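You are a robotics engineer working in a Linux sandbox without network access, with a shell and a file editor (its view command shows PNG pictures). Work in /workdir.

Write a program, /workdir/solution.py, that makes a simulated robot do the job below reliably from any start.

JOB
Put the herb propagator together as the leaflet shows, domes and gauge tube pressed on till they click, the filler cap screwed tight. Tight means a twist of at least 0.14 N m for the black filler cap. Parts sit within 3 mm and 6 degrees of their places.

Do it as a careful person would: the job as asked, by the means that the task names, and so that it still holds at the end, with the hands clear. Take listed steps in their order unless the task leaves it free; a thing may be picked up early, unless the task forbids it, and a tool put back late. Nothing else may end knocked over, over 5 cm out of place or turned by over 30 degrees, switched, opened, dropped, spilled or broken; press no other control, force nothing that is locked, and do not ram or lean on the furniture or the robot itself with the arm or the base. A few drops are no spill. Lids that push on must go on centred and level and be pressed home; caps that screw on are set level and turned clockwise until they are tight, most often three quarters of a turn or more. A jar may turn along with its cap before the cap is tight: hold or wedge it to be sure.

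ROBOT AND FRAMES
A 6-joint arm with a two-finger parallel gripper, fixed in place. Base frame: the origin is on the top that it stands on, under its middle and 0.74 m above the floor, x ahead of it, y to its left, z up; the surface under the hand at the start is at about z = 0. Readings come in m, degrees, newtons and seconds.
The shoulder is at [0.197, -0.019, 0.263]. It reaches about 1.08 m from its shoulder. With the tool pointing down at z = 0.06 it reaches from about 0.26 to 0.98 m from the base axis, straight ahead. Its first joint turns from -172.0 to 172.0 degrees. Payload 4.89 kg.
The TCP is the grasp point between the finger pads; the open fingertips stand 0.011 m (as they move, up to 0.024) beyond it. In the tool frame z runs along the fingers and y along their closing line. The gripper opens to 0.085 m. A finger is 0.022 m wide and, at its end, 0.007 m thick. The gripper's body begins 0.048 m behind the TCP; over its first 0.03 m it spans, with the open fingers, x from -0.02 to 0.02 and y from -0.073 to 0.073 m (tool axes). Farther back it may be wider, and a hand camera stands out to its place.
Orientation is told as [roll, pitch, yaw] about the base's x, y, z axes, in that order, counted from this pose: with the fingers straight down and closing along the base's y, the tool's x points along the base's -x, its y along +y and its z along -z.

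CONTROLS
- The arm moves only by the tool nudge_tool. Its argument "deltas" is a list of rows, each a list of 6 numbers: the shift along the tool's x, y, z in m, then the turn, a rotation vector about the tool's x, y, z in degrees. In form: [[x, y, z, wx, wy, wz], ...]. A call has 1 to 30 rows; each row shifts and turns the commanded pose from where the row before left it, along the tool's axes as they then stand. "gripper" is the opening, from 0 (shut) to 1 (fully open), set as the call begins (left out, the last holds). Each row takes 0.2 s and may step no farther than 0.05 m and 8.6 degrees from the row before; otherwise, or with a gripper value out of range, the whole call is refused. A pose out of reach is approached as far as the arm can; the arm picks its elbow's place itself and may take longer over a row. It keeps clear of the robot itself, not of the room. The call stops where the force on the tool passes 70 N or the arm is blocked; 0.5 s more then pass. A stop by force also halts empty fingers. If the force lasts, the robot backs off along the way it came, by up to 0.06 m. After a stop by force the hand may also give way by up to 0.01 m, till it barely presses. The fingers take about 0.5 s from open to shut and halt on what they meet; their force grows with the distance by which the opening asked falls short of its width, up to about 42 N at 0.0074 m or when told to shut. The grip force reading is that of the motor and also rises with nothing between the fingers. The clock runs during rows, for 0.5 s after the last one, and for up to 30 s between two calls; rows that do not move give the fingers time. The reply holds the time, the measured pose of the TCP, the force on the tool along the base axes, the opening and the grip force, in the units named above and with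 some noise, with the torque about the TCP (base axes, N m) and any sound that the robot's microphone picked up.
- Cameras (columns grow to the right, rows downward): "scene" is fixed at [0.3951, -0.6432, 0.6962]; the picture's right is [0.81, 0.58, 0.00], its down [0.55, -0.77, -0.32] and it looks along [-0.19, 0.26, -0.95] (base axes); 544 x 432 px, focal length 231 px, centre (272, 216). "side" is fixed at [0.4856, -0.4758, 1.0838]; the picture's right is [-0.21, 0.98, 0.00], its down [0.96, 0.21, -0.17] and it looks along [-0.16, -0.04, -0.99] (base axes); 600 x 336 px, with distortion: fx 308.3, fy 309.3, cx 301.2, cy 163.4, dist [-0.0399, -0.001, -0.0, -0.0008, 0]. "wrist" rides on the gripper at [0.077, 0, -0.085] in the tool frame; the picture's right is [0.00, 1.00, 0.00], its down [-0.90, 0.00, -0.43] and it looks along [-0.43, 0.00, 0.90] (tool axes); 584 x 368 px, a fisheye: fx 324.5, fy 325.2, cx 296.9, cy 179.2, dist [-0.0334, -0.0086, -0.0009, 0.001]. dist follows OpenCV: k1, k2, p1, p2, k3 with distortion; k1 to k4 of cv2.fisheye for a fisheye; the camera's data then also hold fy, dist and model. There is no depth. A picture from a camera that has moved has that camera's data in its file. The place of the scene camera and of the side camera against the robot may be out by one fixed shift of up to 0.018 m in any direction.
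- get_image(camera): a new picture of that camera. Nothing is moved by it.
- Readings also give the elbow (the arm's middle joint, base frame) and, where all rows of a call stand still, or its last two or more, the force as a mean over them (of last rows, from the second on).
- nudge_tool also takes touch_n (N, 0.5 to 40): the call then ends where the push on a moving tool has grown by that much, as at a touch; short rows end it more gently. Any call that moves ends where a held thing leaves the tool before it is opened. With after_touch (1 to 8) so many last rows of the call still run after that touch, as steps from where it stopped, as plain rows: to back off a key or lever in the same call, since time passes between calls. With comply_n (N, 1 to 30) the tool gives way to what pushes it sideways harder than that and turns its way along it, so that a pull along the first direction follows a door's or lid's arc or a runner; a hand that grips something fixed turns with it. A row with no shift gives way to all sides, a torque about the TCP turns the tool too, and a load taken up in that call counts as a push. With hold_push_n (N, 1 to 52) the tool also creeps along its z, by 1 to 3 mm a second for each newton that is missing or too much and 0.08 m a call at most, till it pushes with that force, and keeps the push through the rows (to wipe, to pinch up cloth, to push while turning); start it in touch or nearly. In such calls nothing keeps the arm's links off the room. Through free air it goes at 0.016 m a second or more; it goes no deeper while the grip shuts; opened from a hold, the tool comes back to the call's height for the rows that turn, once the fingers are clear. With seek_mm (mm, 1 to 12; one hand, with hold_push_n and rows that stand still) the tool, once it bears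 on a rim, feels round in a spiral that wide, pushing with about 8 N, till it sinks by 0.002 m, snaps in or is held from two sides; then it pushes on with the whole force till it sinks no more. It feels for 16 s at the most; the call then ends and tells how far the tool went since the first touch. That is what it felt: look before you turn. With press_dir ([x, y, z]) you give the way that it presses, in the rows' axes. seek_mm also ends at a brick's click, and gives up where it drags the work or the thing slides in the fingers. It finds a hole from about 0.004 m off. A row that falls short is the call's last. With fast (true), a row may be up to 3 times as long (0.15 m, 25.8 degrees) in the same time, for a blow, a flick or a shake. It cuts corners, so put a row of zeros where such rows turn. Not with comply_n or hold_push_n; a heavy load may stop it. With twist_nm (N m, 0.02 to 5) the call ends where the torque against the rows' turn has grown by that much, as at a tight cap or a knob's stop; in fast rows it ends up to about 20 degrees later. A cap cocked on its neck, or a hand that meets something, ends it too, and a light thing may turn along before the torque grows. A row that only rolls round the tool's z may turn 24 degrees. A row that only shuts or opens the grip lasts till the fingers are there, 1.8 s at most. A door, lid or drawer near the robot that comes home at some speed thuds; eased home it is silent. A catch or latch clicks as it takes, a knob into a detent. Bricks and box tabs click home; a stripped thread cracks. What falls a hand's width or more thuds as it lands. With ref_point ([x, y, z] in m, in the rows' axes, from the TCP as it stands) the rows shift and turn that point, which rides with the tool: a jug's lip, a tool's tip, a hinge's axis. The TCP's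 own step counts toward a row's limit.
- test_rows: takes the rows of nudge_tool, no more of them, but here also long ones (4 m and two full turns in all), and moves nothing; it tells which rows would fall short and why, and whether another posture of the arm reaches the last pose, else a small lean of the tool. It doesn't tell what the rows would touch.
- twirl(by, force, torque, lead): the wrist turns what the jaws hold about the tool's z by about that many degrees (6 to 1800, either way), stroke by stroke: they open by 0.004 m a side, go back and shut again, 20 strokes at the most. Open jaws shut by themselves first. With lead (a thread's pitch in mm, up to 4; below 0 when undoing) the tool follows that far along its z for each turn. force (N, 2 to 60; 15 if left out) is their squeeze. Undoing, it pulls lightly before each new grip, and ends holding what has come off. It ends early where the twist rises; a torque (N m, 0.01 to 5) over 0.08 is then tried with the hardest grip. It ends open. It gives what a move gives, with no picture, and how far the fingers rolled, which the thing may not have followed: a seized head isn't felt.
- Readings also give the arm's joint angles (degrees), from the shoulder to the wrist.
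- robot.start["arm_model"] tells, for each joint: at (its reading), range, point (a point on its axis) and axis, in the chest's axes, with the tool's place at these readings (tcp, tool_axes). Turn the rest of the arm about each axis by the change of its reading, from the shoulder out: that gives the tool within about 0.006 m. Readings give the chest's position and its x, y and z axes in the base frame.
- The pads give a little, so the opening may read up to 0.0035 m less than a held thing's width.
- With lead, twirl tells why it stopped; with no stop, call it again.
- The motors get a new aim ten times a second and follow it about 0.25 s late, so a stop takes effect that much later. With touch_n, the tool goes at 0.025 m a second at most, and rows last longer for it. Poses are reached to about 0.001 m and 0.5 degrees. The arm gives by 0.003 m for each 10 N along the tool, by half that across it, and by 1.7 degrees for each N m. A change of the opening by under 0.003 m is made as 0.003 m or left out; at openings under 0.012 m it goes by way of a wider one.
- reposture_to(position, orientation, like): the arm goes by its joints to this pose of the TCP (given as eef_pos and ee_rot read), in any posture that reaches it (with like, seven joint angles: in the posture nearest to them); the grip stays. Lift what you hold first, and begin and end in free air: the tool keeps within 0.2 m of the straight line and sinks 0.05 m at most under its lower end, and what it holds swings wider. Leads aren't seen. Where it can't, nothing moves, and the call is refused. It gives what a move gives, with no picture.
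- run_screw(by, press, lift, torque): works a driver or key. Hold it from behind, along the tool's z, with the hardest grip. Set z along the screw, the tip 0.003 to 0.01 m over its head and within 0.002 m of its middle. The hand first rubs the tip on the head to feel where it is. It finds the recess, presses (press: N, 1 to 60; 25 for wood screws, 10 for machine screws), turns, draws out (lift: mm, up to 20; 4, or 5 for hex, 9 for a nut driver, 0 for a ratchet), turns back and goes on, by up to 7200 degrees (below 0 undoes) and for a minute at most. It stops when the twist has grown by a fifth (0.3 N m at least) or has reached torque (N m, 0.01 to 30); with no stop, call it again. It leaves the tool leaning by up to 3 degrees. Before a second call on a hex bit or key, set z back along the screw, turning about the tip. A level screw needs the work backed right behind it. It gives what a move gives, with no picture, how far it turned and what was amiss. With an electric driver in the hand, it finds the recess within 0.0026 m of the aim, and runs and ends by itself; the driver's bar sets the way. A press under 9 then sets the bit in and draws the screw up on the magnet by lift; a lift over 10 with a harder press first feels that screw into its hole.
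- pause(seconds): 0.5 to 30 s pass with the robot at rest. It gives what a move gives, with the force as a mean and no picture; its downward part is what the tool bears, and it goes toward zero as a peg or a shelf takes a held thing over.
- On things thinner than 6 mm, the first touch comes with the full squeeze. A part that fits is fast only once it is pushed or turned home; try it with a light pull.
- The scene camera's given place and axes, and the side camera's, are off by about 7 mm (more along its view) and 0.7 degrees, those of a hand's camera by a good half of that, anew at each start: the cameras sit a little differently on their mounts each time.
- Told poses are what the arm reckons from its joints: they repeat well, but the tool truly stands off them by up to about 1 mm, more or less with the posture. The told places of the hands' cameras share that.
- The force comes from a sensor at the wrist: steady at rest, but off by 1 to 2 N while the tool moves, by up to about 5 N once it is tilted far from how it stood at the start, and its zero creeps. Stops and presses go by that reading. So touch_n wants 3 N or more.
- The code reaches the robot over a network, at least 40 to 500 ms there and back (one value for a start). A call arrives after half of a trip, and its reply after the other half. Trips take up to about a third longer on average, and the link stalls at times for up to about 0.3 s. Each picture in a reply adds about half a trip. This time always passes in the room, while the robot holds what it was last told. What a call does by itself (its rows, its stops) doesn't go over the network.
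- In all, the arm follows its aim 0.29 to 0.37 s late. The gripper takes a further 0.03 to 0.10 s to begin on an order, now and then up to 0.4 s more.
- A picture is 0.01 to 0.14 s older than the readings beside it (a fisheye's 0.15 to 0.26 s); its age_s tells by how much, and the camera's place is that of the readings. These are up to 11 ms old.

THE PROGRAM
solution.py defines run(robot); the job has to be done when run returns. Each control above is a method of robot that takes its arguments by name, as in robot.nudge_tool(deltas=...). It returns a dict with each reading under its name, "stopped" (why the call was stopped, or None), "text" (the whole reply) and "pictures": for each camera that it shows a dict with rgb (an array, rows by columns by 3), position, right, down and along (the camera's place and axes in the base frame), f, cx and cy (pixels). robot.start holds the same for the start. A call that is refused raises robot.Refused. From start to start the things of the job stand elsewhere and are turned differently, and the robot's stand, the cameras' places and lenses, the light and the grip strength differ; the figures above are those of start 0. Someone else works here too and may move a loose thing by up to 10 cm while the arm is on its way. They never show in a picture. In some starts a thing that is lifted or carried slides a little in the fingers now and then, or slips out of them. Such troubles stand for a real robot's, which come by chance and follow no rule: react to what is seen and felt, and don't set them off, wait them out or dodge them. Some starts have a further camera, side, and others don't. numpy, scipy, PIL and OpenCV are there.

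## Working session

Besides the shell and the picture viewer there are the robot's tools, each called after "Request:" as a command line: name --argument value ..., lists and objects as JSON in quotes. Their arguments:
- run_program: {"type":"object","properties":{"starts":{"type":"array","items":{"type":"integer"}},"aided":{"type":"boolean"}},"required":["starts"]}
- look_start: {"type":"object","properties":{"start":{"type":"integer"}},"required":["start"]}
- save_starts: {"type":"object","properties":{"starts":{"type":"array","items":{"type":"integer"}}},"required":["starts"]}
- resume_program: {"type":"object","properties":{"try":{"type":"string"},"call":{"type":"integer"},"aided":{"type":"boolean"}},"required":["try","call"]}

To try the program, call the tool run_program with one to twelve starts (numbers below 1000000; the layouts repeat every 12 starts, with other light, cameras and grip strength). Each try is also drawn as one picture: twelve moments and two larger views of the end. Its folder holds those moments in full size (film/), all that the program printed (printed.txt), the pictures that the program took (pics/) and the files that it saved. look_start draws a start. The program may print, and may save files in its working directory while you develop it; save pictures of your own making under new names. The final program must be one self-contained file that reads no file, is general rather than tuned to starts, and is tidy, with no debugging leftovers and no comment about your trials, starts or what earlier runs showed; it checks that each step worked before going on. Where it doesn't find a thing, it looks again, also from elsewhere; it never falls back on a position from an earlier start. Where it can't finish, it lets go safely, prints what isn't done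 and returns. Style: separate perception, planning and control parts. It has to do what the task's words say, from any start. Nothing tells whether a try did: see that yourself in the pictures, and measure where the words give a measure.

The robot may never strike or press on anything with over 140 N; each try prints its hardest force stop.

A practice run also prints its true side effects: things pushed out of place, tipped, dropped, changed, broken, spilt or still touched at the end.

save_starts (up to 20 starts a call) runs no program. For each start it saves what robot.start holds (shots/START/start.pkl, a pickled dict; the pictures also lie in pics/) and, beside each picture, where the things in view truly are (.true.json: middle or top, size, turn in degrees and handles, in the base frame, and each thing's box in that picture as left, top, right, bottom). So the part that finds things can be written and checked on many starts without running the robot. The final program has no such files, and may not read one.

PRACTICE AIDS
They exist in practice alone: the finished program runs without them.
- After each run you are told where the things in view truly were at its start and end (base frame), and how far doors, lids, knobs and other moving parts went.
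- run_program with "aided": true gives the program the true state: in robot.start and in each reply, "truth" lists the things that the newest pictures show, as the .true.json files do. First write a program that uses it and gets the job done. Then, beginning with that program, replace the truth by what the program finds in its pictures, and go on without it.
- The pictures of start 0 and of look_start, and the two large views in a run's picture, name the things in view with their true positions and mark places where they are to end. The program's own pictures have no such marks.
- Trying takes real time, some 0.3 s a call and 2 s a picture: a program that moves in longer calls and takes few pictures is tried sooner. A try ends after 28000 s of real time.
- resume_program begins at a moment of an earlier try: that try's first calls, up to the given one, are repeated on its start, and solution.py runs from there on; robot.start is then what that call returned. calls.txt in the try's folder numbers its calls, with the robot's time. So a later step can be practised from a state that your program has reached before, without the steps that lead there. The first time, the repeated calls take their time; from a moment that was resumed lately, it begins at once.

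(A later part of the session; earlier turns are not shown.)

```bash
cd /workdir; cat src/5_*.py; sed -n 1,260p src/6_*.py
```

```text
# ======================================================================================================
# Control
# ======================================================================================================

TOUCH, LIGHT_TOUCH = 5, 3           # newtons


class Arm:
    """Moves the hand and keeps the latest readings. The aim is the pose that the arm was last told."""

    def __init__(self, robot):
        self.robot, self.clicks = robot, 0
        self.note(robot.start)
        self.aim = self.pose

    def note(self, reply):
        roll, pitch, yaw = reply["ee_rot"]
        self.pose = shift(*reply["eef_pos"]) @ turn(z=yaw) @ turn(y=pitch) @ turn(x=roll) @ TOOL_DOWN
        self.width, self.squeeze, self.reply = reply["width"], reply["finger_force"], reply
        self.clicks += any(sound in str(reply.get("heard")) for sound in ("snap", "click"))

    def picture(self):
        return self.robot.get_image(camera="wrist")["pictures"]["wrist"]

    def rows_through(self, poses):
        return [difference(start, end).tolist() for start, end in zip([self.aim] + poses, poses)]

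    def allows(self, poses):
        """Whether the arm's own check finds a way through these poses in reach and clear of the robot."""
        rows = self.rows_through(poses[::-1 - len(poses) // 30][::-1])
        return "fall short" not in self.robot.test_rows(deltas=rows)["text"]

    def send(self, poses, **options):
        """Runs through poses that lie a row apart. Returns why it ended early, or None."""
        for first in range(0, len(poses), 30):
            batch = poses[first:first + 30]
            self.note(self.robot.nudge_tool(deltas=self.rows_through(batch), **options))
            distance, angle = separation(self.pose, batch[-1])
            self.aim = (batch[-1] if angle < 1 else self.pose).copy()
            if self.reply["stopped"] or distance > 0.0025:
                self.aim[:3, 3] = self.pose[:3, 3]
            if self.reply["stopped"] or distance > 0.015 or angle > 4:
                return self.reply["stopped"] or "it fell short"
        return None

    def follow(self, legs, **options):
        """Goes through free air, with a short rest at the end of each leg."""
        end = legs[-1][-1]
        failure = self.send([pose for leg in legs for pose in leg + leg[-1:]] + [end], **options)
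        if not failure and not np.allclose(self.aim, end):
            failure = self.send(straight_line(self.aim, end) + [end] * 2)
        if failure:
            raise Trouble(f"the arm stopped on its way ({failure})")

    def move(self, pose, **options):
        self.follow([straight_line(self.aim, pose)], **options)

    def withdraw(self, pose):
        """Goes toward a pose as far as the arm can."""
        self.send(straight_line(self.aim, pose, 0.02) + [pose] * 2, touch_n=3 * TOUCH)

    def adjust(self, pose):
        """Brings the measured pose to a nearby one, in spite of the friction in the joints."""
        for _ in range(4):
            distance, angle = separation(self.pose, pose)
            if distance > 0.0003 or angle > 0.3:
                self.move(pose @ inverse(self.pose) @ self.aim)

    def feel(self, pose, stride=0.01, force=TOUCH):
        """Goes slowly toward a pose, a stride in each row; returns whether something was in the way."""
        return bool(self.send(straight_line(self.aim, pose, stride) + [pose] * 2, touch_n=force))

    def set_fingers(self, opening):
        """Opens or shuts the fingers; a stop by force halts them, so they are then told again."""
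        for _ in range(3):
            if not self.send([self.aim] * 3, gripper=min(opening / FULL_OPENING, 1.0)):
                break

    def shut(self, width):
        """Shuts the fingers on something of this width, gently, by way of a halt just short of it."""
        self.set_fingers(width + 0.004)
        self.set_fingers(0.0)

    def holds(self, width):
        return self.squeeze > 5 and abs(self.width - width) < min(0.0045, width / 2)

    def press(self, force, **options):
        """Pushes straight down with a force, whichever way the hand leans."""
        self.send([self.aim] * 12, hold_push_n=force, press_dir=(-self.aim[2, :3]).tolist(), **options)
        self.aim = self.pose

    def twirl(self, angle, torque):
        """Turns what lies between the fingers; returns how far they rolled, and whether the torque was met."""
        self.note(self.robot.twirl(by=angle, force=30, torque=torque, lead=np.copysign(3, angle)))
        self.aim = self.pose
        return self.reply.get("fingers rolled", 0.0), "twist" in (self.reply["stopped"] or "")


# ======================================================================================================
# The job
# ======================================================================================================

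SURVEY_HEIGHT, CLOSE = 0.37, 0.2    # of the hand as it surveys the top, and of the camera as it inspects a part
ATTEMPTS = 10
FOUND = 0.55                        # the least score of a search
CAP_TORQUE = 0.3                    # newton metres


class Job:
    def __init__(self, robot):
        self.arm, self.scene = Arm(robot), Scene()
        self.trough = Thing("trough", TROUGH)
        self.steps = leaflet_steps(self.trough)
        self.scene.things += [self.trough] + [step.part for step in self.steps]
        self.load, self.troubles = None, (Trouble, robot.Refused)
        self.shunned = []                           # holds that went wrong
        self.fallen = set()                         # parts that may lie any way up
        self.lodged = set()                         # parts that were left on the assembly
        self.fastened = set()                       # parts that have clicked or been screwed tight

    # ---- moving and looking

    def look(self):
        if self.load:
            self.load.thing.pose = self.arm.pose @ self.load.in_tool
        return View(self.arm.picture(), self.scene.mount, self.arm.width)

    def obstacles(self):
        return self.scene.others(self.load and self.load.thing)

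    def site(self, part, pose=None, **limits):
        return Site(part, part.pose if pose is None else pose, self.scene.others(part), shunned=self.shunned, **limits)

    def seat(self, step):
        return self.site(step.part, step.goal, leaving=True, is_seat=True)

    def travel(self, pose, opening=FULL_OPENING, onward=()):
        """Takes the hand to a pose, if there is a clear way there and onward. Empty fingers open as asked."""
        breadth = self.load.width if self.load else max(opening, self.arm.width)
        for legs in ways(self.arm.aim, pose, breadth, self.obstacles(), self.load):
            if self.arm.allows([*chain(*legs), *onward]):
                self.arm.follow(legs, **{} if self.load else {"gripper": min(opening / FULL_OPENING, 1.0)})
                return True
        return False

    def look_round(self, place, height=SURVEY_HEIGHT):
        return [self.look() for pose in lookouts(place, height, self.arm.aim) if self.travel(pose)]

    def views_of(self, part, *heights):
        """Views down onto a part from these heights, each from another side, as far as the arm gets there."""
        eyes = []
        for height in heights:
            poses = (pose for pose in viewpoints(part, height, self.arm.aim, self.scene.others(part))
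                     if all(np.linalg.norm(camera_place(pose) - eye) > 0.1 for eye in eyes))
            if any(map(self.travel, islice(poses, 12))):
                eyes.append(camera_place(self.arm.aim))
                yield self.look()

    def stations(self):
        """Places over the top from which to search it."""
        centre = self.trough.middle
        places = [carry(shift(*centre) @ turn(z=angle), (0.33, 0, 0)) for angle in (0, 180, 60, 240, 120, 300)]
        return [centre] + [place for place in map(handy, places) if bareness(self.scene.plans, place, 0.15) > 0.6]

    # ---- finding things

    def find_trough(self):
        """Goes over the top till the hand camera shows the trough; returns views all round it."""
        views = [View(picture, opening=self.arm.width if name == "wrist" else None)
                 for name, picture in self.arm.robot.start["pictures"].items()]
        glimpses = [pose[:3, 3] for _, pose in detect(sights_of(views, STAND), TROUGH, np.eye(4))[:2]]
        self.arm.withdraw(shift(z=max(0.0, SURVEY_HEIGHT - self.arm.aim[2, 3])) @ self.arm.aim)
        sweep = [carry(turn(z=angle), self.arm.aim[:3, 3]) for angle in (0, 40, -40, 80, -80, 120, -120)]
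        plans = [view.plan for view in views]
        for place in map(handy, glimpses + sweep):
            if bareness(plans, place, 0.15) < 0.3 and np.linalg.norm((place - self.arm.aim[:3, 3])[:2]) > 0.1:
                continue
            views = self.look_round(place)
            plans += [view.plan for view in views]
            matches = detect(sights_of(views, STAND), TROUGH, np.eye(4))
            if matches and matches[0][0] > FOUND:
                self.trough.pose = matches[0][1]
                near = np.linalg.norm((handy(self.trough.middle) - place)[:2]) < 0.1
                return views if near else self.look_round(self.trough.middle)
        raise Trouble("the trough is not to be seen")

    def survey(self):
        """Finds the trough and the leaflet, calibrates the hand camera, and then finds every part."""
        views = self.find_trough()
        self.scene.assembly[self.trough] = None
        agreement, pose = detect_leaflet(sights_of(views, self.scene.others()))
        if agreement > 0.35:
            self.scene.things += [Thing("leaflet", LEAFLET, pose), Thing("wall", WALL, pose)]
        if self.scene.calibrate(views, self.look_round(self.trough.middle, 0.17), self.trough) < 0.8:
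            raise Trouble("the pictures of the trough do not agree")
        missing = sorted((step.part for step in self.steps), key=lambda part: -part.shape.radius)
        missing = [part for part in missing if not self.spot(views, part)]
        for station in self.stations()[1:]:
            if missing:
                views = self.look_round(station)
                missing = [part for part in missing if not self.spot(views, part)]

    def spot(self, views, part, reach=np.inf):
        """Looks for a loose part in views; returns whether it is there."""
        attitudes = [np.eye(4)] + (part.shape.rests if part in self.fallen or part.shape is TUBE else [])
        score, pose = self.scene.search(views, part, attitudes, reach)
        if score > FOUND:
            part.pose = pose
        return score > FOUND

    def inspect(self, part, reach):
        """Looks for a part round where it was last seen, till a close view shows it; returns whether one did."""
        for view in self.views_of(part, CLOSE, 0.28, 0.34, CLOSE):
            expected = part.middle
            if not self.spot([view], part, reach):
                continue
            if view.eye[2] - expected[2] > 1.1 * CLOSE or np.linalg.norm(part.middle - expected) > 0.05:
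                view = next(self.views_of(part, CLOSE), None)
                if view is None or not self.spot([view], part, 0.13):
                    continue
            self.check_neighbours(view, part)
            if part.shape is CAP and part in self.fallen:
                self.find_mouth(part)
            return True
        return False

    def find_mouth(self, cap):
        """Looks at a fallen cap from several sides till one of its faces shows which way round it lies."""
        poses = (cap_pose_by_mouth(view, cap.pose) for view in self.views_of(cap, *[CLOSE] * 5))
        cap.pose = next((pose for pose in poses if pose is not None), cap.pose)

    def examine(self, part):
        """Looks down on a part that was left on the assembly; returns whether it is still about there."""
        for view in self.views_of(part, CLOSE, CLOSE):
            self.scene.follow_assembly([view], self.trough)
            if self.scene.settle([view], [part], ASKEW) > LEAST_SUPPORT:
                return True
        return False

    def find(self, part):
        """Makes sure where a loose part is: close by, and if need be all over the top."""
        if part in self.lodged and self.examine(part):
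            return
        self.lodged.discard(part)
        if part.pose is not None and self.inspect(part, 0.3 if part in self.fallen else 0.13):
            return
        self.fallen.add(part)
        for station in self.stations():
            part.pose = None
            if self.spot(self.look_round(station), part) and self.inspect(part, 0.13):
                return
        part.pose = None
        raise Trouble("it is not to be seen")

    def find_assembly(self):
        """Finds the trough anew, with all that is in it."""
        things = list(self.scene.assembly)
        key = next((thing for thing in things if thing.shape is DECK), self.trough)
        score, pose = self.scene.search(self.look_round(self.trough.middle), key, [np.eye(4)], 0.15)
        if score > FOUND:
            set_poses(things, [pose @ inverse(key.pose) @ thing.pose for thing in things])

    def check_neighbours(self, view, part):
        """Notes whether a loose thing near a part has been moved."""
        for other in self.scene.others(part, *self.scene.assembly):
            if other.shape in GRIPS and np.linalg.norm(other.middle - part.middle) < 0.25:
                points = carry(other.pose, other.shape.surface)
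                if (view.shows(points) & in_sight(points, view.eye, self.scene.others(other))).mean() > 0.7:
                    if self.scene.settle([view], [other], STANDING) < 0.55:
                        self.spot([view], other, 0.13)

    # ---- taking and leaving

    def reach_round(self, part, tool, opening):
        """Brings the open fingers round a part, and watches that it stays where it is meanwhile."""
        if not self.travel(standing_back(tool), opening, [tool]):
            self.shunned.append(tool)
            raise Trouble("there is no clear way to it")
        for back in (0.035, 0.0):
            if self.arm.feel(tool @ shift(z=-back)):
                self.shunned.append(tool)
                self.fallen.add(part)
                raise Trouble("the hand met something")
            before = part.pose
            support = self.scene.settle([self.look()], [part], STANDING)
            if support < 0.8 * LEAST_SUPPORT or separation(before, part.pose)[0] > 0.006:
                part.pose = before
                self.shunned.append(tool)
                raise Trouble("it is no longer where it was")
            tool = part.pose @ inverse(before) @ tool
        if separation(self.arm.pose, tool)[0] > 0.0015:
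            self.arm.feel(tool @ inverse(self.arm.pose) @ self.arm.aim)
        return tool

    def grasp(self, site, grip, tool):
        """Shuts the fingers on a part, and looks how it sits in them while its height is still sure."""
        part = site.part
        tool = self.reach_round(part, tool, site.opening(grip.width))
        self.arm.shut(grip.width)
        if not self.arm.holds(grip.width):
            self.arm.set_fingers(site.opening(grip.width))
            self.fallen.add(part)
            raise Trouble("the fingers did not close on it")
        along, _, deep = difference(self.arm.pose, tool)[:3]
        self.load = Load(part, shift(along, 0, deep) @ inverse(tool) @ part.pose, self.arm.width, self.arm.pose)
        self.lodged.discard(part)
        self.scene.settle([self.look()], [part], STANDING)
        self.load.in_tool = self.load.as_taken = inverse(self.arm.pose) @ part.pose

    def take(self, part, goal):
        """Takes a part in a grip that suits a goal, if need be by way of a better place on the top."""
        for _ in range(3):
            start = self.site(part, leaving=part in self.lodged)
            transfer = plan_transfer(start, goal)
            if transfer:
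                return self.grasp(start, *transfer)
            stopover = plan_stopover(start, goal, self.resting_places(part))
            if stopover is None:
                break
            self.grasp(start, *plan_transfer(start, stopover))
            self.put_down([stopover.pose])
            self.find(part)
        raise Trouble("it cannot be gripped where it lies")

    def right_wick(self, wick):
        """Sets a fallen wick upright: from its side it is tipped over, from its felt it is turned end over end."""
        on_felt = lean(wick.pose) > 135
        poses = self.resting_places(wick, [turn(y=45) if on_felt else turn(x=50)])
        aslant = plan_righting(self.site(wick, pose, leaving=True) for pose in poses)
        if aslant is None:
            raise Trouble("there is no room to turn it over")
        self.take(wick, aslant)
        self.set_down([aslant.pose])
        if on_felt:
            self.arm.send(swivel(self.arm.aim, self.arm.pose @ self.load.in_tool), touch_n=4 * TOUCH)
        self.let_go()
        wick.pose = aslant.pose

    def fetch(self, step):
        self.find(step.part)
        if step.part.shape is WICK and lean(step.part.pose) > 45:
            self.right_wick(step.part)
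            self.find(step.part)
        self.take(step.part, self.seat(step))

    def holds_load(self):
        return self.arm.holds(self.load.width)

    def tool_for(self, goal):
        """The tool's pose that puts the load at a goal, turned no further than need be."""
        shape, in_tool = self.load.thing.shape, self.load.in_tool
        return nearest_likeness(shape, goal, self.arm.pose @ in_tool) @ inverse(in_tool)

    def carry_to(self, site, height):
        """Carries the load to a height over a site; returns whether there was a way."""
        for _ in range(3):
```

```bash
cd /workdir; sed -n 261,480p src/6_*.py; cat dev/build.sh dev/debug.py dev/lib.py dev/drop.py dev/d3.py
```

```text
            hold = replace(site, margin=0.0).hold(self.load.grip)
            if hold is None:
                break
            if self.travel(shift(z=height) @ hold[1], onward=[hold[1]]):
                return True
            self.shunned.append(hold[1])
        return False

    def measure_load(self, view):
        """Finds how the load sits in the fingers now, unless they hide it."""
        if not self.holds_load():
            raise Trouble("it slipped out of the fingers")
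        between_fingers = shift(*self.arm.pose[:3, 3]) @ turn(z=heading(self.arm.pose[:3, 1]) - 90)
        self.scene.settle([view], [self.load.thing], HELD, between_fingers)
        self.load.in_tool = inverse(self.arm.pose) @ self.load.thing.pose
        view.cover(self.load.thing)

    def height_over(self, goal):
        return (self.arm.pose @ self.load.in_tool)[2, 3] - goal[2, 3]

    def lower(self, goal):
        """Sinks gently till the load bears on something."""
        height = self.height_over(goal)
        touched = self.arm.feel(shift(z=-height - 0.008) @ self.arm.aim, max(height / 30, 0.0004), LIGHT_TOUCH)
        if not self.holds_load():
            raise Trouble("it slipped out of the fingers")
        if not touched:
            raise Trouble("it met nothing to bear on")

    def let_go(self):
        load, self.load = self.load, None
        load.thing.pose = self.arm.pose @ load.in_tool
        self.arm.set_fingers(load.width + RELEASE_ROOM + 0.001)
        self.arm.move(standing_back(self.arm.aim))

    def resting_places(self, part, attitudes=None):
        attitudes = attitudes or [np.eye(4), *part.shape.rests]
        return resting_places(part, attitudes, self.scene.plans, self.scene.others(part))

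    def set_down(self, poses):
        """Lowers the load onto the top, in the first of these poses that can be reached."""
        for pose in poses:
            if self.carry_to(self.site(self.load.thing, pose, leaving=True), 0.03):
                self.fallen.add(self.load.thing)
                return self.lower(pose)
        raise Trouble("there is no place to put it down")

    def put_down(self, poses):
        self.set_down(poses)
        self.let_go()

    # ---- putting together

    def aim_at_seat(self, step, views):
        """Adds a view of the load and its seat, and sets the one over the other; returns whether that took little."""
        views.append(self.look())
        self.measure_load(views[-1])
        before, rating = step.goal, self.scene.follow_assembly(views[:1] + views[1:][-1:], step.base)
        if rating < LEAST_SUPPORT or separation(before, step.goal)[0] > 0.008:
            self.find_assembly()
            raise Trouble("the trough is no longer where it was")
        tool = self.tool_for(shift(z=self.height_over(step.goal)) @ step.goal)
        if robot_gap([tool, self.tool_for(step.goal)], self.load.width, self.obstacles()) < -0.001:
            raise Trouble("it has slid too far in the fingers")
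        distance, angle = separation(self.arm.pose, tool)
        self.arm.adjust(tool)
        return distance < 0.002 and angle < 1.5

    def line_up(self, step):
        """Brings the load to just above its seat."""
        if not self.carry_to(self.seat(step), step.clear):
            raise Trouble("it cannot be brought to its seat in this grip")
        views = []
        self.aim_at_seat(step, views)
        if self.arm.feel(shift(z=step.near - self.height_over(step.goal)) @ self.arm.aim):
            raise Trouble("it met something above its seat")
        if not any(self.aim_at_seat(step, views) for _ in range(3)):
            raise Trouble("it does not hold still over its seat")

    def set_in(self, step):
        """Lowers the load onto its seat, feeling for it if it bears on a rim, and presses what has to click."""
        def is_aloft():
            heights.append(self.height_over(step.goal))
            has_sunk = heights[-1] < min(step.slack + 0.002, max(heights) - 0.0022)
            return self.arm.clicks == clicks and heights[-1] > step.slack and not has_sunk

        clicks, centred, heights = self.arm.clicks, self.arm.pose, []
        self.lower(step.goal)
        for offset in offsets_round(centred):
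            if is_aloft():
                self.arm.move(shift(z=0.003) @ self.arm.aim)
                self.arm.adjust(shift(*offset, self.arm.pose[2, 3] - centred[2, 3]) @ centred)
                self.lower(step.goal)
        if is_aloft():
            self.arm.press(10, seek_mm=4)
        if is_aloft():
            raise Trouble("it does not go into its seat")
        if step.fastening == "click":
            for force in (20, 26, 32):
                if self.arm.clicks == clicks:
                    self.arm.press(force)
            if self.arm.clicks == clicks:
                raise Trouble("it does not click")
            self.fastened.add(step.part)

    def is_seated(self, step, view):
        self.scene.follow_assembly([view], step.base)
        seat = step.part.pose = nearest_likeness(step.part.shape, step.goal, step.part.pose)
        if step.fastening == "click":
            return True
        support = self.scene.settle([view], [step.part], STANDING)
        return support > LEAST_SUPPORT and separation(seat, step.part.pose)[0] < 0.0025

    def check_seated(self, step):
        """Looks whether the part that was just let go sits in its place, if in doubt also from elsewhere."""
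        views = chain([self.look()], self.views_of(step.part, CLOSE, CLOSE))
        if not any(self.is_seated(step, view) for view in views):
            raise Trouble("it does not sit in its place")

    def screw_tight(self, cap):
        """Turns the cap clockwise till it holds the torque twice. One that jams early is undone again."""
        grip = GRIPS[CAP][0]
        hold = self.site(cap).hold(grip)
        if hold is None:
            raise Trouble("it cannot be reached from straight above")
        self.reach_round(cap, hold[1], grip.width + REACHING_ROOM)
        total, stops = 0.0, 0
        for _ in range(6):
            rolled, met = self.arm.twirl(720, CAP_TORQUE)
            total, stops = total + rolled, met * (stops + 1)
            if stops >= 2 and rolled < 30:
                break
        is_tight = stops >= 2 and total > 200
        if is_tight:
            self.fastened.add(cap)
            cap.pose = shift(z=-0.0043) @ cap.pose
        else:
            self.arm.twirl(-min(total + 180, 900), 3 * CAP_TORQUE)
            self.arm.set_fingers(grip.width + REACHING_ROOM)
        self.arm.move(standing_back(self.arm.aim))
        if not is_tight:
            raise Trouble("it does not screw tight")

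    def fit(self, step):
        if self.load is None:
            self.fetch(step)
        self.line_up(step)
        self.set_in(step)
        self.lodged.add(step.part)
        self.let_go()
        self.check_seated(step)
        if step.fastening == "screw":
            self.screw_tight(step.part)

    def recover(self, step, keep):
        """Gets the hand clear after a trouble; a load is put down unless it is to be kept."""
        part = step.part
        if self.load and not self.holds_load():
            last, self.load = carry(self.arm.pose @ self.load.in_tool, part.shape.middle), None
            part.pose = part.shape.resting(np.eye(4), *last[:2])
            self.fallen.add(part)
            if np.linalg.norm(last[:2] - step.goal[:2, 3]) < 0.02:
                part.pose = step.goal
                self.lodged.add(part)
        if self.load is None:
            if self.arm.aim[2, 3] < 0.17:
                self.arm.withdraw(standing_back(self.arm.aim))
            return
        if separation(self.arm.pose, self.load.taken_at)[0] < 0.001:
            self.shunned.append(self.load.taken_at)
            return self.let_go()
        self.arm.withdraw(shift(z=max(0.0, step.clear - self.height_over(step.goal))) @ self.arm.aim)
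        self.load.in_tool = self.load.as_taken
        part.pose = self.arm.pose @ self.load.in_tool
        if not keep:
            self.put_down(self.resting_places(part))

    def install(self, step):
        """Carries out one step, and tries it again after a trouble."""
        for attempt in range(ATTEMPTS):
            try:
                if attempt:
                    self.recover(step, keep=attempt % 2)
                if step.part not in self.fastened:
                    self.fit(step)
                self.scene.assembly[step.part] = step.base
                return
            except self.troubles as trouble:
                print(f"{step.part.name}: {trouble}")
        raise Trouble(f"the {step.part.name} could not be fitted")

    def give_up(self, step):
        """Leaves the load on the top, or else on whatever is under it."""
        with suppress(*self.troubles):
            self.recover(step, keep=False)
        with suppress(*self.troubles):
            if self.load:
                self.arm.feel(shift(z=-self.height_over(np.eye(4)) - 0.02) @ self.arm.aim)
                self.let_go()

    def run(self):
        left = list(self.steps)
        try:
            self.survey()
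            while left:
                self.install(left[0])
                left.pop(0)
            print("The propagator is put together.")
        except self.troubles as trouble:
            self.give_up(left[0])
            print(f"Stopped: {trouble}. Not done: {', '.join(step.part.name for step in left)}.")


def run(robot):
    Job(robot).run()
#!/bin/bash
cd /workdir; cat src/[1-6]_*.py > solution.py
for x in "$@"; do cat dev/$x.py >> solution.py; done
python3 -m py_compile solution.py && rm -rf __pycache__


# ---- debugging
import pickle, time, traceback
np.set_printoptions(precision=2, suppress=True, linewidth=200)
def fmt(p):
    return 'None' if p is None else '(%.1f %.1f %.1f | h%.1f lean%.1f)' % (*(p[:3, 3] * 1000), heading(p[:3, 0]), min(lean(p), 180 - lean(p)))
def dd(a, b): return difference(a, b) * [1e3, 1e3, 1e3, 1, 1, 1]
LOG = open('log.txt', 'w'); DBG = {'n': 0, 'truth': [], 'calls': 0}; T0 = time.time()
def log(*a): print(*a, file=LOG, flush=True)
_print = print
def print(*a, **k):
    _print(*a, **k)
    if 'file' not in k: _print('!!!', *a, file=LOG, flush=True)
def wrap(owner, name):
    def deco(f):
        old = getattr(owner, name); setattr(owner, name, lambda *a, **k: f(old, *a, **k))
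    return deco
KEY = {TROUGH: 'trough', DECK: 'deck', WICK: 'wick', FLOAT: 'float', TUBE: 'tube', CAP: 'cap', DOME: 'dome', POTS[ORANGE]: 'orange', POTS[YELLOW]: 'yellow', POTS[BLUE]: 'blue'}
SHAPES = {**{v: k for k, v in KEY.items()}, 'leaflet': LEAFLET, 'stand': STAND[0].shape, 'pole': STAND[1].shape, 'wall': WALL}
def err(thing):
    c = [t for t in DBG['truth'] if KEY.get(thing.shape, '?') in t['name']]
    if not c or thing.pose is None: return ''
    t = min(c, key=lambda t: np.linalg.norm(thing.middle - t['centre']))
    return 'err[%.1f %.1f %.1f] tilt%s' % (*(thing.middle - t['centre']) * 1000, t['tilt'])
@wrap(Job, 'look')
def _(old, self):
    if self.load: self.load.thing.pose = self.arm.pose @ self.load.in_tool
    r = self.arm.robot.get_image(camera='wrist'); pic = r['pictures']['wrist']; DBG['truth'] = r.get('truth', [])
    DBG['n'] += 1; names = {v: k for k, v in SHAPES.items()}
    d = {'pic': {**pic, 'rgb': None}, 'png': cv2.imencode('.png', pic['rgb'][:, :, ::-1])[1], 'tool': self.arm.pose, 'width': self.arm.width, 'mount': self.scene.mount, 'truth': DBG['truth'],
         'things': [(t.name, names[t.shape], t.pose, t in self.scene.assembly) for t in self.scene.things], 'load': self.load and (self.load.thing.name, self.load.in_tool)}
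    pickle.dump(d, open('v%03d.pkl' % DBG['n'], 'wb'))
    log('  look', DBG['n'], fmt(self.arm.pose), 'call', DBG['calls'], 't%.0f' % self.arm.reply['t'], 'real%.0f' % (time.time() - T0)); DBG['calls'] += 1
    if self.load and DBG['truth'] and DBG['grasped'] is not None:
        th = Thing('', self.load.thing.shape, self.arm.pose @ DBG['grasped']); c = [t for t in DBG['truth'] if KEY[th.shape] in t['name']]
        if c:
            t = min(c, key=lambda t: np.linalg.norm(th.middle - t['centre']))
            log('    INHAND', self.load.thing.name, 'moved(tool)', ((t['centre'] - th.middle) @ self.arm.pose[:3, :3] * 1000).round(1), 'tilt %d vs %.0f' % (t['tilt'], lean(th.pose)), 'w%.1f' % (1000 * self.arm.width))
    return View(pic, self.scene.mount, self.arm.width)
@wrap(Arm, 'note')
def _(old, self, reply):
    old(self, reply); DBG['calls'] += reply is not self.robot.start
    if reply.get('stopped') or reply.get('heard'): log('    stop:', str(reply.get('stopped')).replace('stopped in ', '').replace('the force on the tool changed', 'touch')[:45], '| heard', reply.get('heard'), fmt(self.pose), reply['contact_force'], 'w%.1f' % (1000 * self.width))
@wrap(Scene, 'fit')
def _(old, self, *a):
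    r = old(self, *a); DBG['fits'].append('%.2f' % r); return r
@wrap(Scene, 'settle')
def _(old, self, view, things, guesses, tool=None):
    DBG['fits'] = []; before = things[0].pose; r = old(self, view, things, guesses, tool)
    f = shift(*carry(before, things[0].shape.middle)); d = dd(f, things[0].pose @ inverse(before) @ f)
    log('    fit', things[0].name.replace(' of the', ''), len(things), '/'.join(DBG['fits']), '>%.2f' % r, ' '.join('%.1f' % x for x in (d if tool is not None or guesses is ASKEW else d[[0, 1, 5]])), err(things[0])); return r
@wrap(Scene, 'search')
def _(old, self, views, part, attitudes, reach=np.inf):
    t = time.time(); r = old(self, views, part, attitudes, reach)
    log('    search', part.name, '%.2f' % r[0], fmt(r[1]), err(Thing('', part.shape, r[1])), '%.1fs' % (time.time() - t)); return r
@wrap(Scene, 'calibrate')
def _(old, self, *a):
    r = old(self, *a); log('  calibrate %.2f' % r, dd(np.eye(4), self.mount), fmt(a[2].pose), err(a[2])); return r
@wrap(Job, 'grasp')
def _(old, self, site, grip, tool):
    part = site.part; DBG['grasped'] = None; log('  grasp', part.name, GRIPS[part.shape].index(grip), fmt(tool), 'gap%.1f' % (1000 * site.gap(tool, grip.width))); old(self, site, grip, tool); log('    width %.1f' % (1000 * self.arm.width)); DBG['grasped'] = self.load.in_tool
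@wrap(Job, 'lower')
def _(old, self, goal):
    old(self, goal); log('    bears at %.1f' % (1000 * self.height_over(goal)))
@wrap(Arm, 'press')
def _(old, self, force, **k):
    p = self.pose; old(self, force, **k); log('    press', force, k, ((self.pose - p)[:3, 3] * 1000), self.reply.get('mean force'))
@wrap(Arm, 'twirl')
def _(old, self, *a):
    r = old(self, *a); log('    twirl', r, fmt(self.pose)); return r
@wrap(Job, 'install')
def _(old, self, step):
    log('==', step.part.name, 'call', DBG['calls']); old(self, step)
@wrap(Arm, 'allows')
def _(old, self, poses):
    r = old(self, poses); DBG['calls'] += 1
    if not r: log('    NOT ALLOWED', fmt(poses[-1]))
    return r
import glob,pickle,json,os,time,sys
for _f in sorted(glob.glob('/workdir/src/[1-6]_*.py')): exec(compile(open(_f).read(),_f,'exec'))
np.set_printoptions(precision=4,suppress=True,linewidth=160)
PAL=np.array([[150,190,220],[255,255,255],[30,30,30],[0,150,0],[255,60,0],[0,255,255],[0,110,255],[0,0,220],[90,90,90]],np.uint8)
def loadpic(f):
    p=json.load(open(f[:-4]+'.json')); p['rgb']=cv2.imread(f)[:,:,::-1].copy(); return p
def overlay(view,things,others=None,sc=2,blind=False):
    im=cv2.resize(view.picture['rgb'][:,:,::-1],None,fx=sc,fy=sc,interpolation=cv2.INTER_CUBIC)
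    if blind:
        c,_=cv2.findContours(cv2.resize(view.blind,None,fx=sc,fy=sc),cv2.RETR_LIST,cv2.CHAIN_APPROX_SIMPLE); cv2.drawContours(im,c,-1,(255,255,0),1)
    for t in things:
        tr=Trace(view,t,things if others is None else others,2)
        for u in view.project(tr.points): cv2.circle(im,tuple((((u+0.5)*sc-0.5)*16).astype(int).tolist()),14,(255,0,255),-1,cv2.LINE_AA,4)
    return im
KINDS={'green herb trough':TROUGH,'cream pot deck':DECK,'felt wick bar':WICK,'red float':FLOAT,'clear gauge tube':TUBE,'black filler cap':CAP,'clear dome':DOME,'orange basil pot':POTS[ORANGE],'yellow thyme pot':POTS[YELLOW],'blue mint pot':POTS[BLUE]}
def truth(s):
    T={(t['name'],tuple(np.round(t['centre'],2))):t for k in range(s%12,40,12) for f in glob.glob(f'/workdir/shots/{k}/pics/*.true.json') for t in json.load(open(f))['things']}
    out=[]
    for t in T.values():
        if not any(o['name']==t['name'] and np.linalg.norm(np.subtract(o['centre'],t['centre']))<0.02 for o in out): out.append(t)
    return out
LEAF={0:(-.065,-.505,92),1:(.52,-.563,-180),2:(-.211,.619,91),3:(-.064,-.47,90),4:(.515,-.437,175),6:(.52,-.564,-180),7:(-.048,-.51,96),8:(-.082,-.678,132),9:(-.064,-.52,90),10:(-.025,-.465,89),11:(-.06,-.471,92)}
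def LV(f,mount=np.eye(4)):
    d=pickle.load(open(f,'rb')); return View(d['pic'],mount,d['width'])
def miss(thing,s):
    if thing.pose is None: return None
    if thing.shape is LEAFLET:
        if s%12 not in LEAF: return 0
        return 1000*np.linalg.norm(carry(thing.pose,(-.094,0,0))[:2]-LEAF[s%12][:2])
    return 1000*min(np.linalg.norm(thing.middle[:2]-t['centre'][:2]) for t in truth(s) if KINDS.get(t['name']) is thing.shape)
SHAPES={'trough':TROUGH,'deck':DECK,'wick':WICK,'float':FLOAT,'tube':TUBE,'cap':CAP,'dome':DOME,'orange':POTS[ORANGE],'yellow':POTS[YELLOW],'blue':POTS[BLUE],'leaflet':LEAFLET,'stand':STAND[0].shape,'pole':STAND[1].shape,'wall':WALL}
def state(run,n):
    """view, scene, {name:thing}, raw dict of a logged look"""
    d=pickle.load(open(f'/workdir/runs/{run}/v{n:03d}.pkl','rb')); d['pic']['rgb']=cv2.imdecode(d['png'],1)[:,:,::-1].copy()
    sc=Scene(); sc.mount=d['mount']; sc.things=[Thing(n,SHAPES[s],p) for n,s,p,a in d['things']]; T={t.name:t for t in sc.things}
    B={s.part.name:s.base.name for s in leaflet_steps(T['trough'])}; sc.assembly={t:T.get(B.get(t.name)) for t,x in zip(sc.things,d['things']) if x[3]}
    if d['load']: T[d['load'][0]].pose=d['tool']@d['load'][1]
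    return View(d['pic'],d['mount'],d['width']),sc,T,d
def fmt(p): return 'None' if p is None else '(%.1f %.1f %.1f | h%.1f lean%.1f)' % (*(p[:3, 3] * 1000), heading(p[:3, 0]), min(lean(p), 180 - lean(p)))
def layout(l):
    P=pickle.load(open(f'/workdir/dev/lay{l}.pkl','rb')); sc=Scene(); tr=Thing('trough',TROUGH,P['trough']); steps=leaflet_steps(tr)
    sc.things+=[tr,Thing('leaflet',LEAFLET,P['leaflet']),Thing('wall',WALL,P['leaflet'])]+[s.part for s in steps]
    for s in steps: s.part.pose=P[s.part.name]
    return sc,steps

# ---- drop harness
ATTEMPTS = 5
DROP = {'job': None, 'done': set(), 'rng': None}
MODES = {0: 'lift', 1: 'seat', 2: 'mid'}
def drop_now(job, tilt):
    arm, rng = job.arm, DROP['rng']; part = job.load.thing
    if tilt:
        c = shift(*carry(arm.pose @ job.load.in_tool, part.shape.middle)); a = rng.uniform(0, 6.28)
        to = c @ turn(tilt * np.cos(a), tilt * np.sin(a)) @ inverse(c) @ arm.aim
        if robot_gap([to], job.load.width, job.obstacles()) > 0.003: arm.move(to)
    log('  DROP', part.name, 'tilt%.0f' % tilt, fmt(arm.pose @ job.load.in_tool), 'call', DBG['calls'])
    arm.send([arm.aim] * 4, gripper=min(1, (job.load.width + 0.012) / FULL_OPENING))
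    r = arm.robot.get_image(camera='scene'); DBG['calls'] += 1
    c = [t for t in r.get('truth', []) if KEY[part.shape] in t['name']]; here = carry(arm.pose @ job.load.in_tool, part.shape.middle)
    if c:
        t = min(c, key=lambda t: np.linalg.norm(here[:2] - t['centre'][:2])); log('!!! LANDED', part.name, 'off%.0f' % (1000 * np.linalg.norm(here[:2] - t['centre'][:2])), 'z%.0f' % (1000 * t['centre'][2]), 'tilt', t['tilt'])
    if arm.aim[2, 3] - fingertip(0) > (c and t['centre'][2] + t['size'][2] / 2 + .005 or 0): arm.set_fingers(0)
    raise Trouble('dropped')
@wrap(Job, 'line_up')
def _(old, self, step):
    name = step.part.name
    if DROP['rng'] is None:
        seed = int(abs(self.arm.robot.start['eef_pos'][0]) * 1e4); DROP['rng'] = np.random.default_rng(seed)
    if name in DROP['done'] or not any(k in name for k in DROP_PARTS): return old(self, step)
    DROP['done'].add(name); rng = DROP['rng']; mode = rng.choice(DROP_MODES); small = step.part.shape not in (WICK, DECK)
    log('  MODE', mode)
    if mode == 'seat':
        self.carry_to(self.seat(step), step.clear); self.aim_at_seat(step, [])
        self.arm.move(shift(z=rng.uniform(step.near, step.clear) - self.height_over(step.goal)) @ self.arm.aim); drop_now(self, 0)
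    hold = replace(self.seat(step), margin=0.0).hold(self.load.grip)
    legs = next(ways(self.arm.aim, shift(z=step.clear) @ hold[1], self.load.width, self.obstacles(), self.load)); poses = [*chain(*legs)]
    n = min(len(poses), len(legs[0]) + 1) if mode == 'lift' else rng.integers(len(legs[0]), len(poses) + 1)
    if mode == 'early':
        way = np.cumsum([separation(a, b)[0] for a, b in zip([self.arm.aim] + poses, poses)]); n = max(len(legs[0]), min(len(poses) - 3, np.searchsorted(way, rng.uniform(0.12, 0.36)) + 1))
    self.arm.follow([poses[:n]]); drop_now(self, rng.uniform(*DROP_TILT) if small else rng.uniform(0, 10))
@wrap(Job, 'install')
def _(old, self, step):
    try: old(self, step)
    except Trouble as t:
        log('!!! FAILED', step.part.name); self.give_up(step)
        if step.part.shape is DECK: raise
@wrap(Job, 'find')
def _(old, self, part):
    if part.pose is None and part.name in DROP.setdefault('lost', set()): raise Trouble('lost')
    try: old(self, part)
    except Trouble: DROP['lost'] = DROP.get('lost', set()) | {part.name}; raise
DROP_PARTS, DROP_MODES, DROP_TILT = ('',), ('early',), (0, 35)
```

```bash
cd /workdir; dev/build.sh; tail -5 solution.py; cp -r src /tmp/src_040
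```

```text
            print(f"Stopped: {trouble}. Not done: {', '.join(step.part.name for step in left)}.")


def run(robot):
    Job(robot).run()
```

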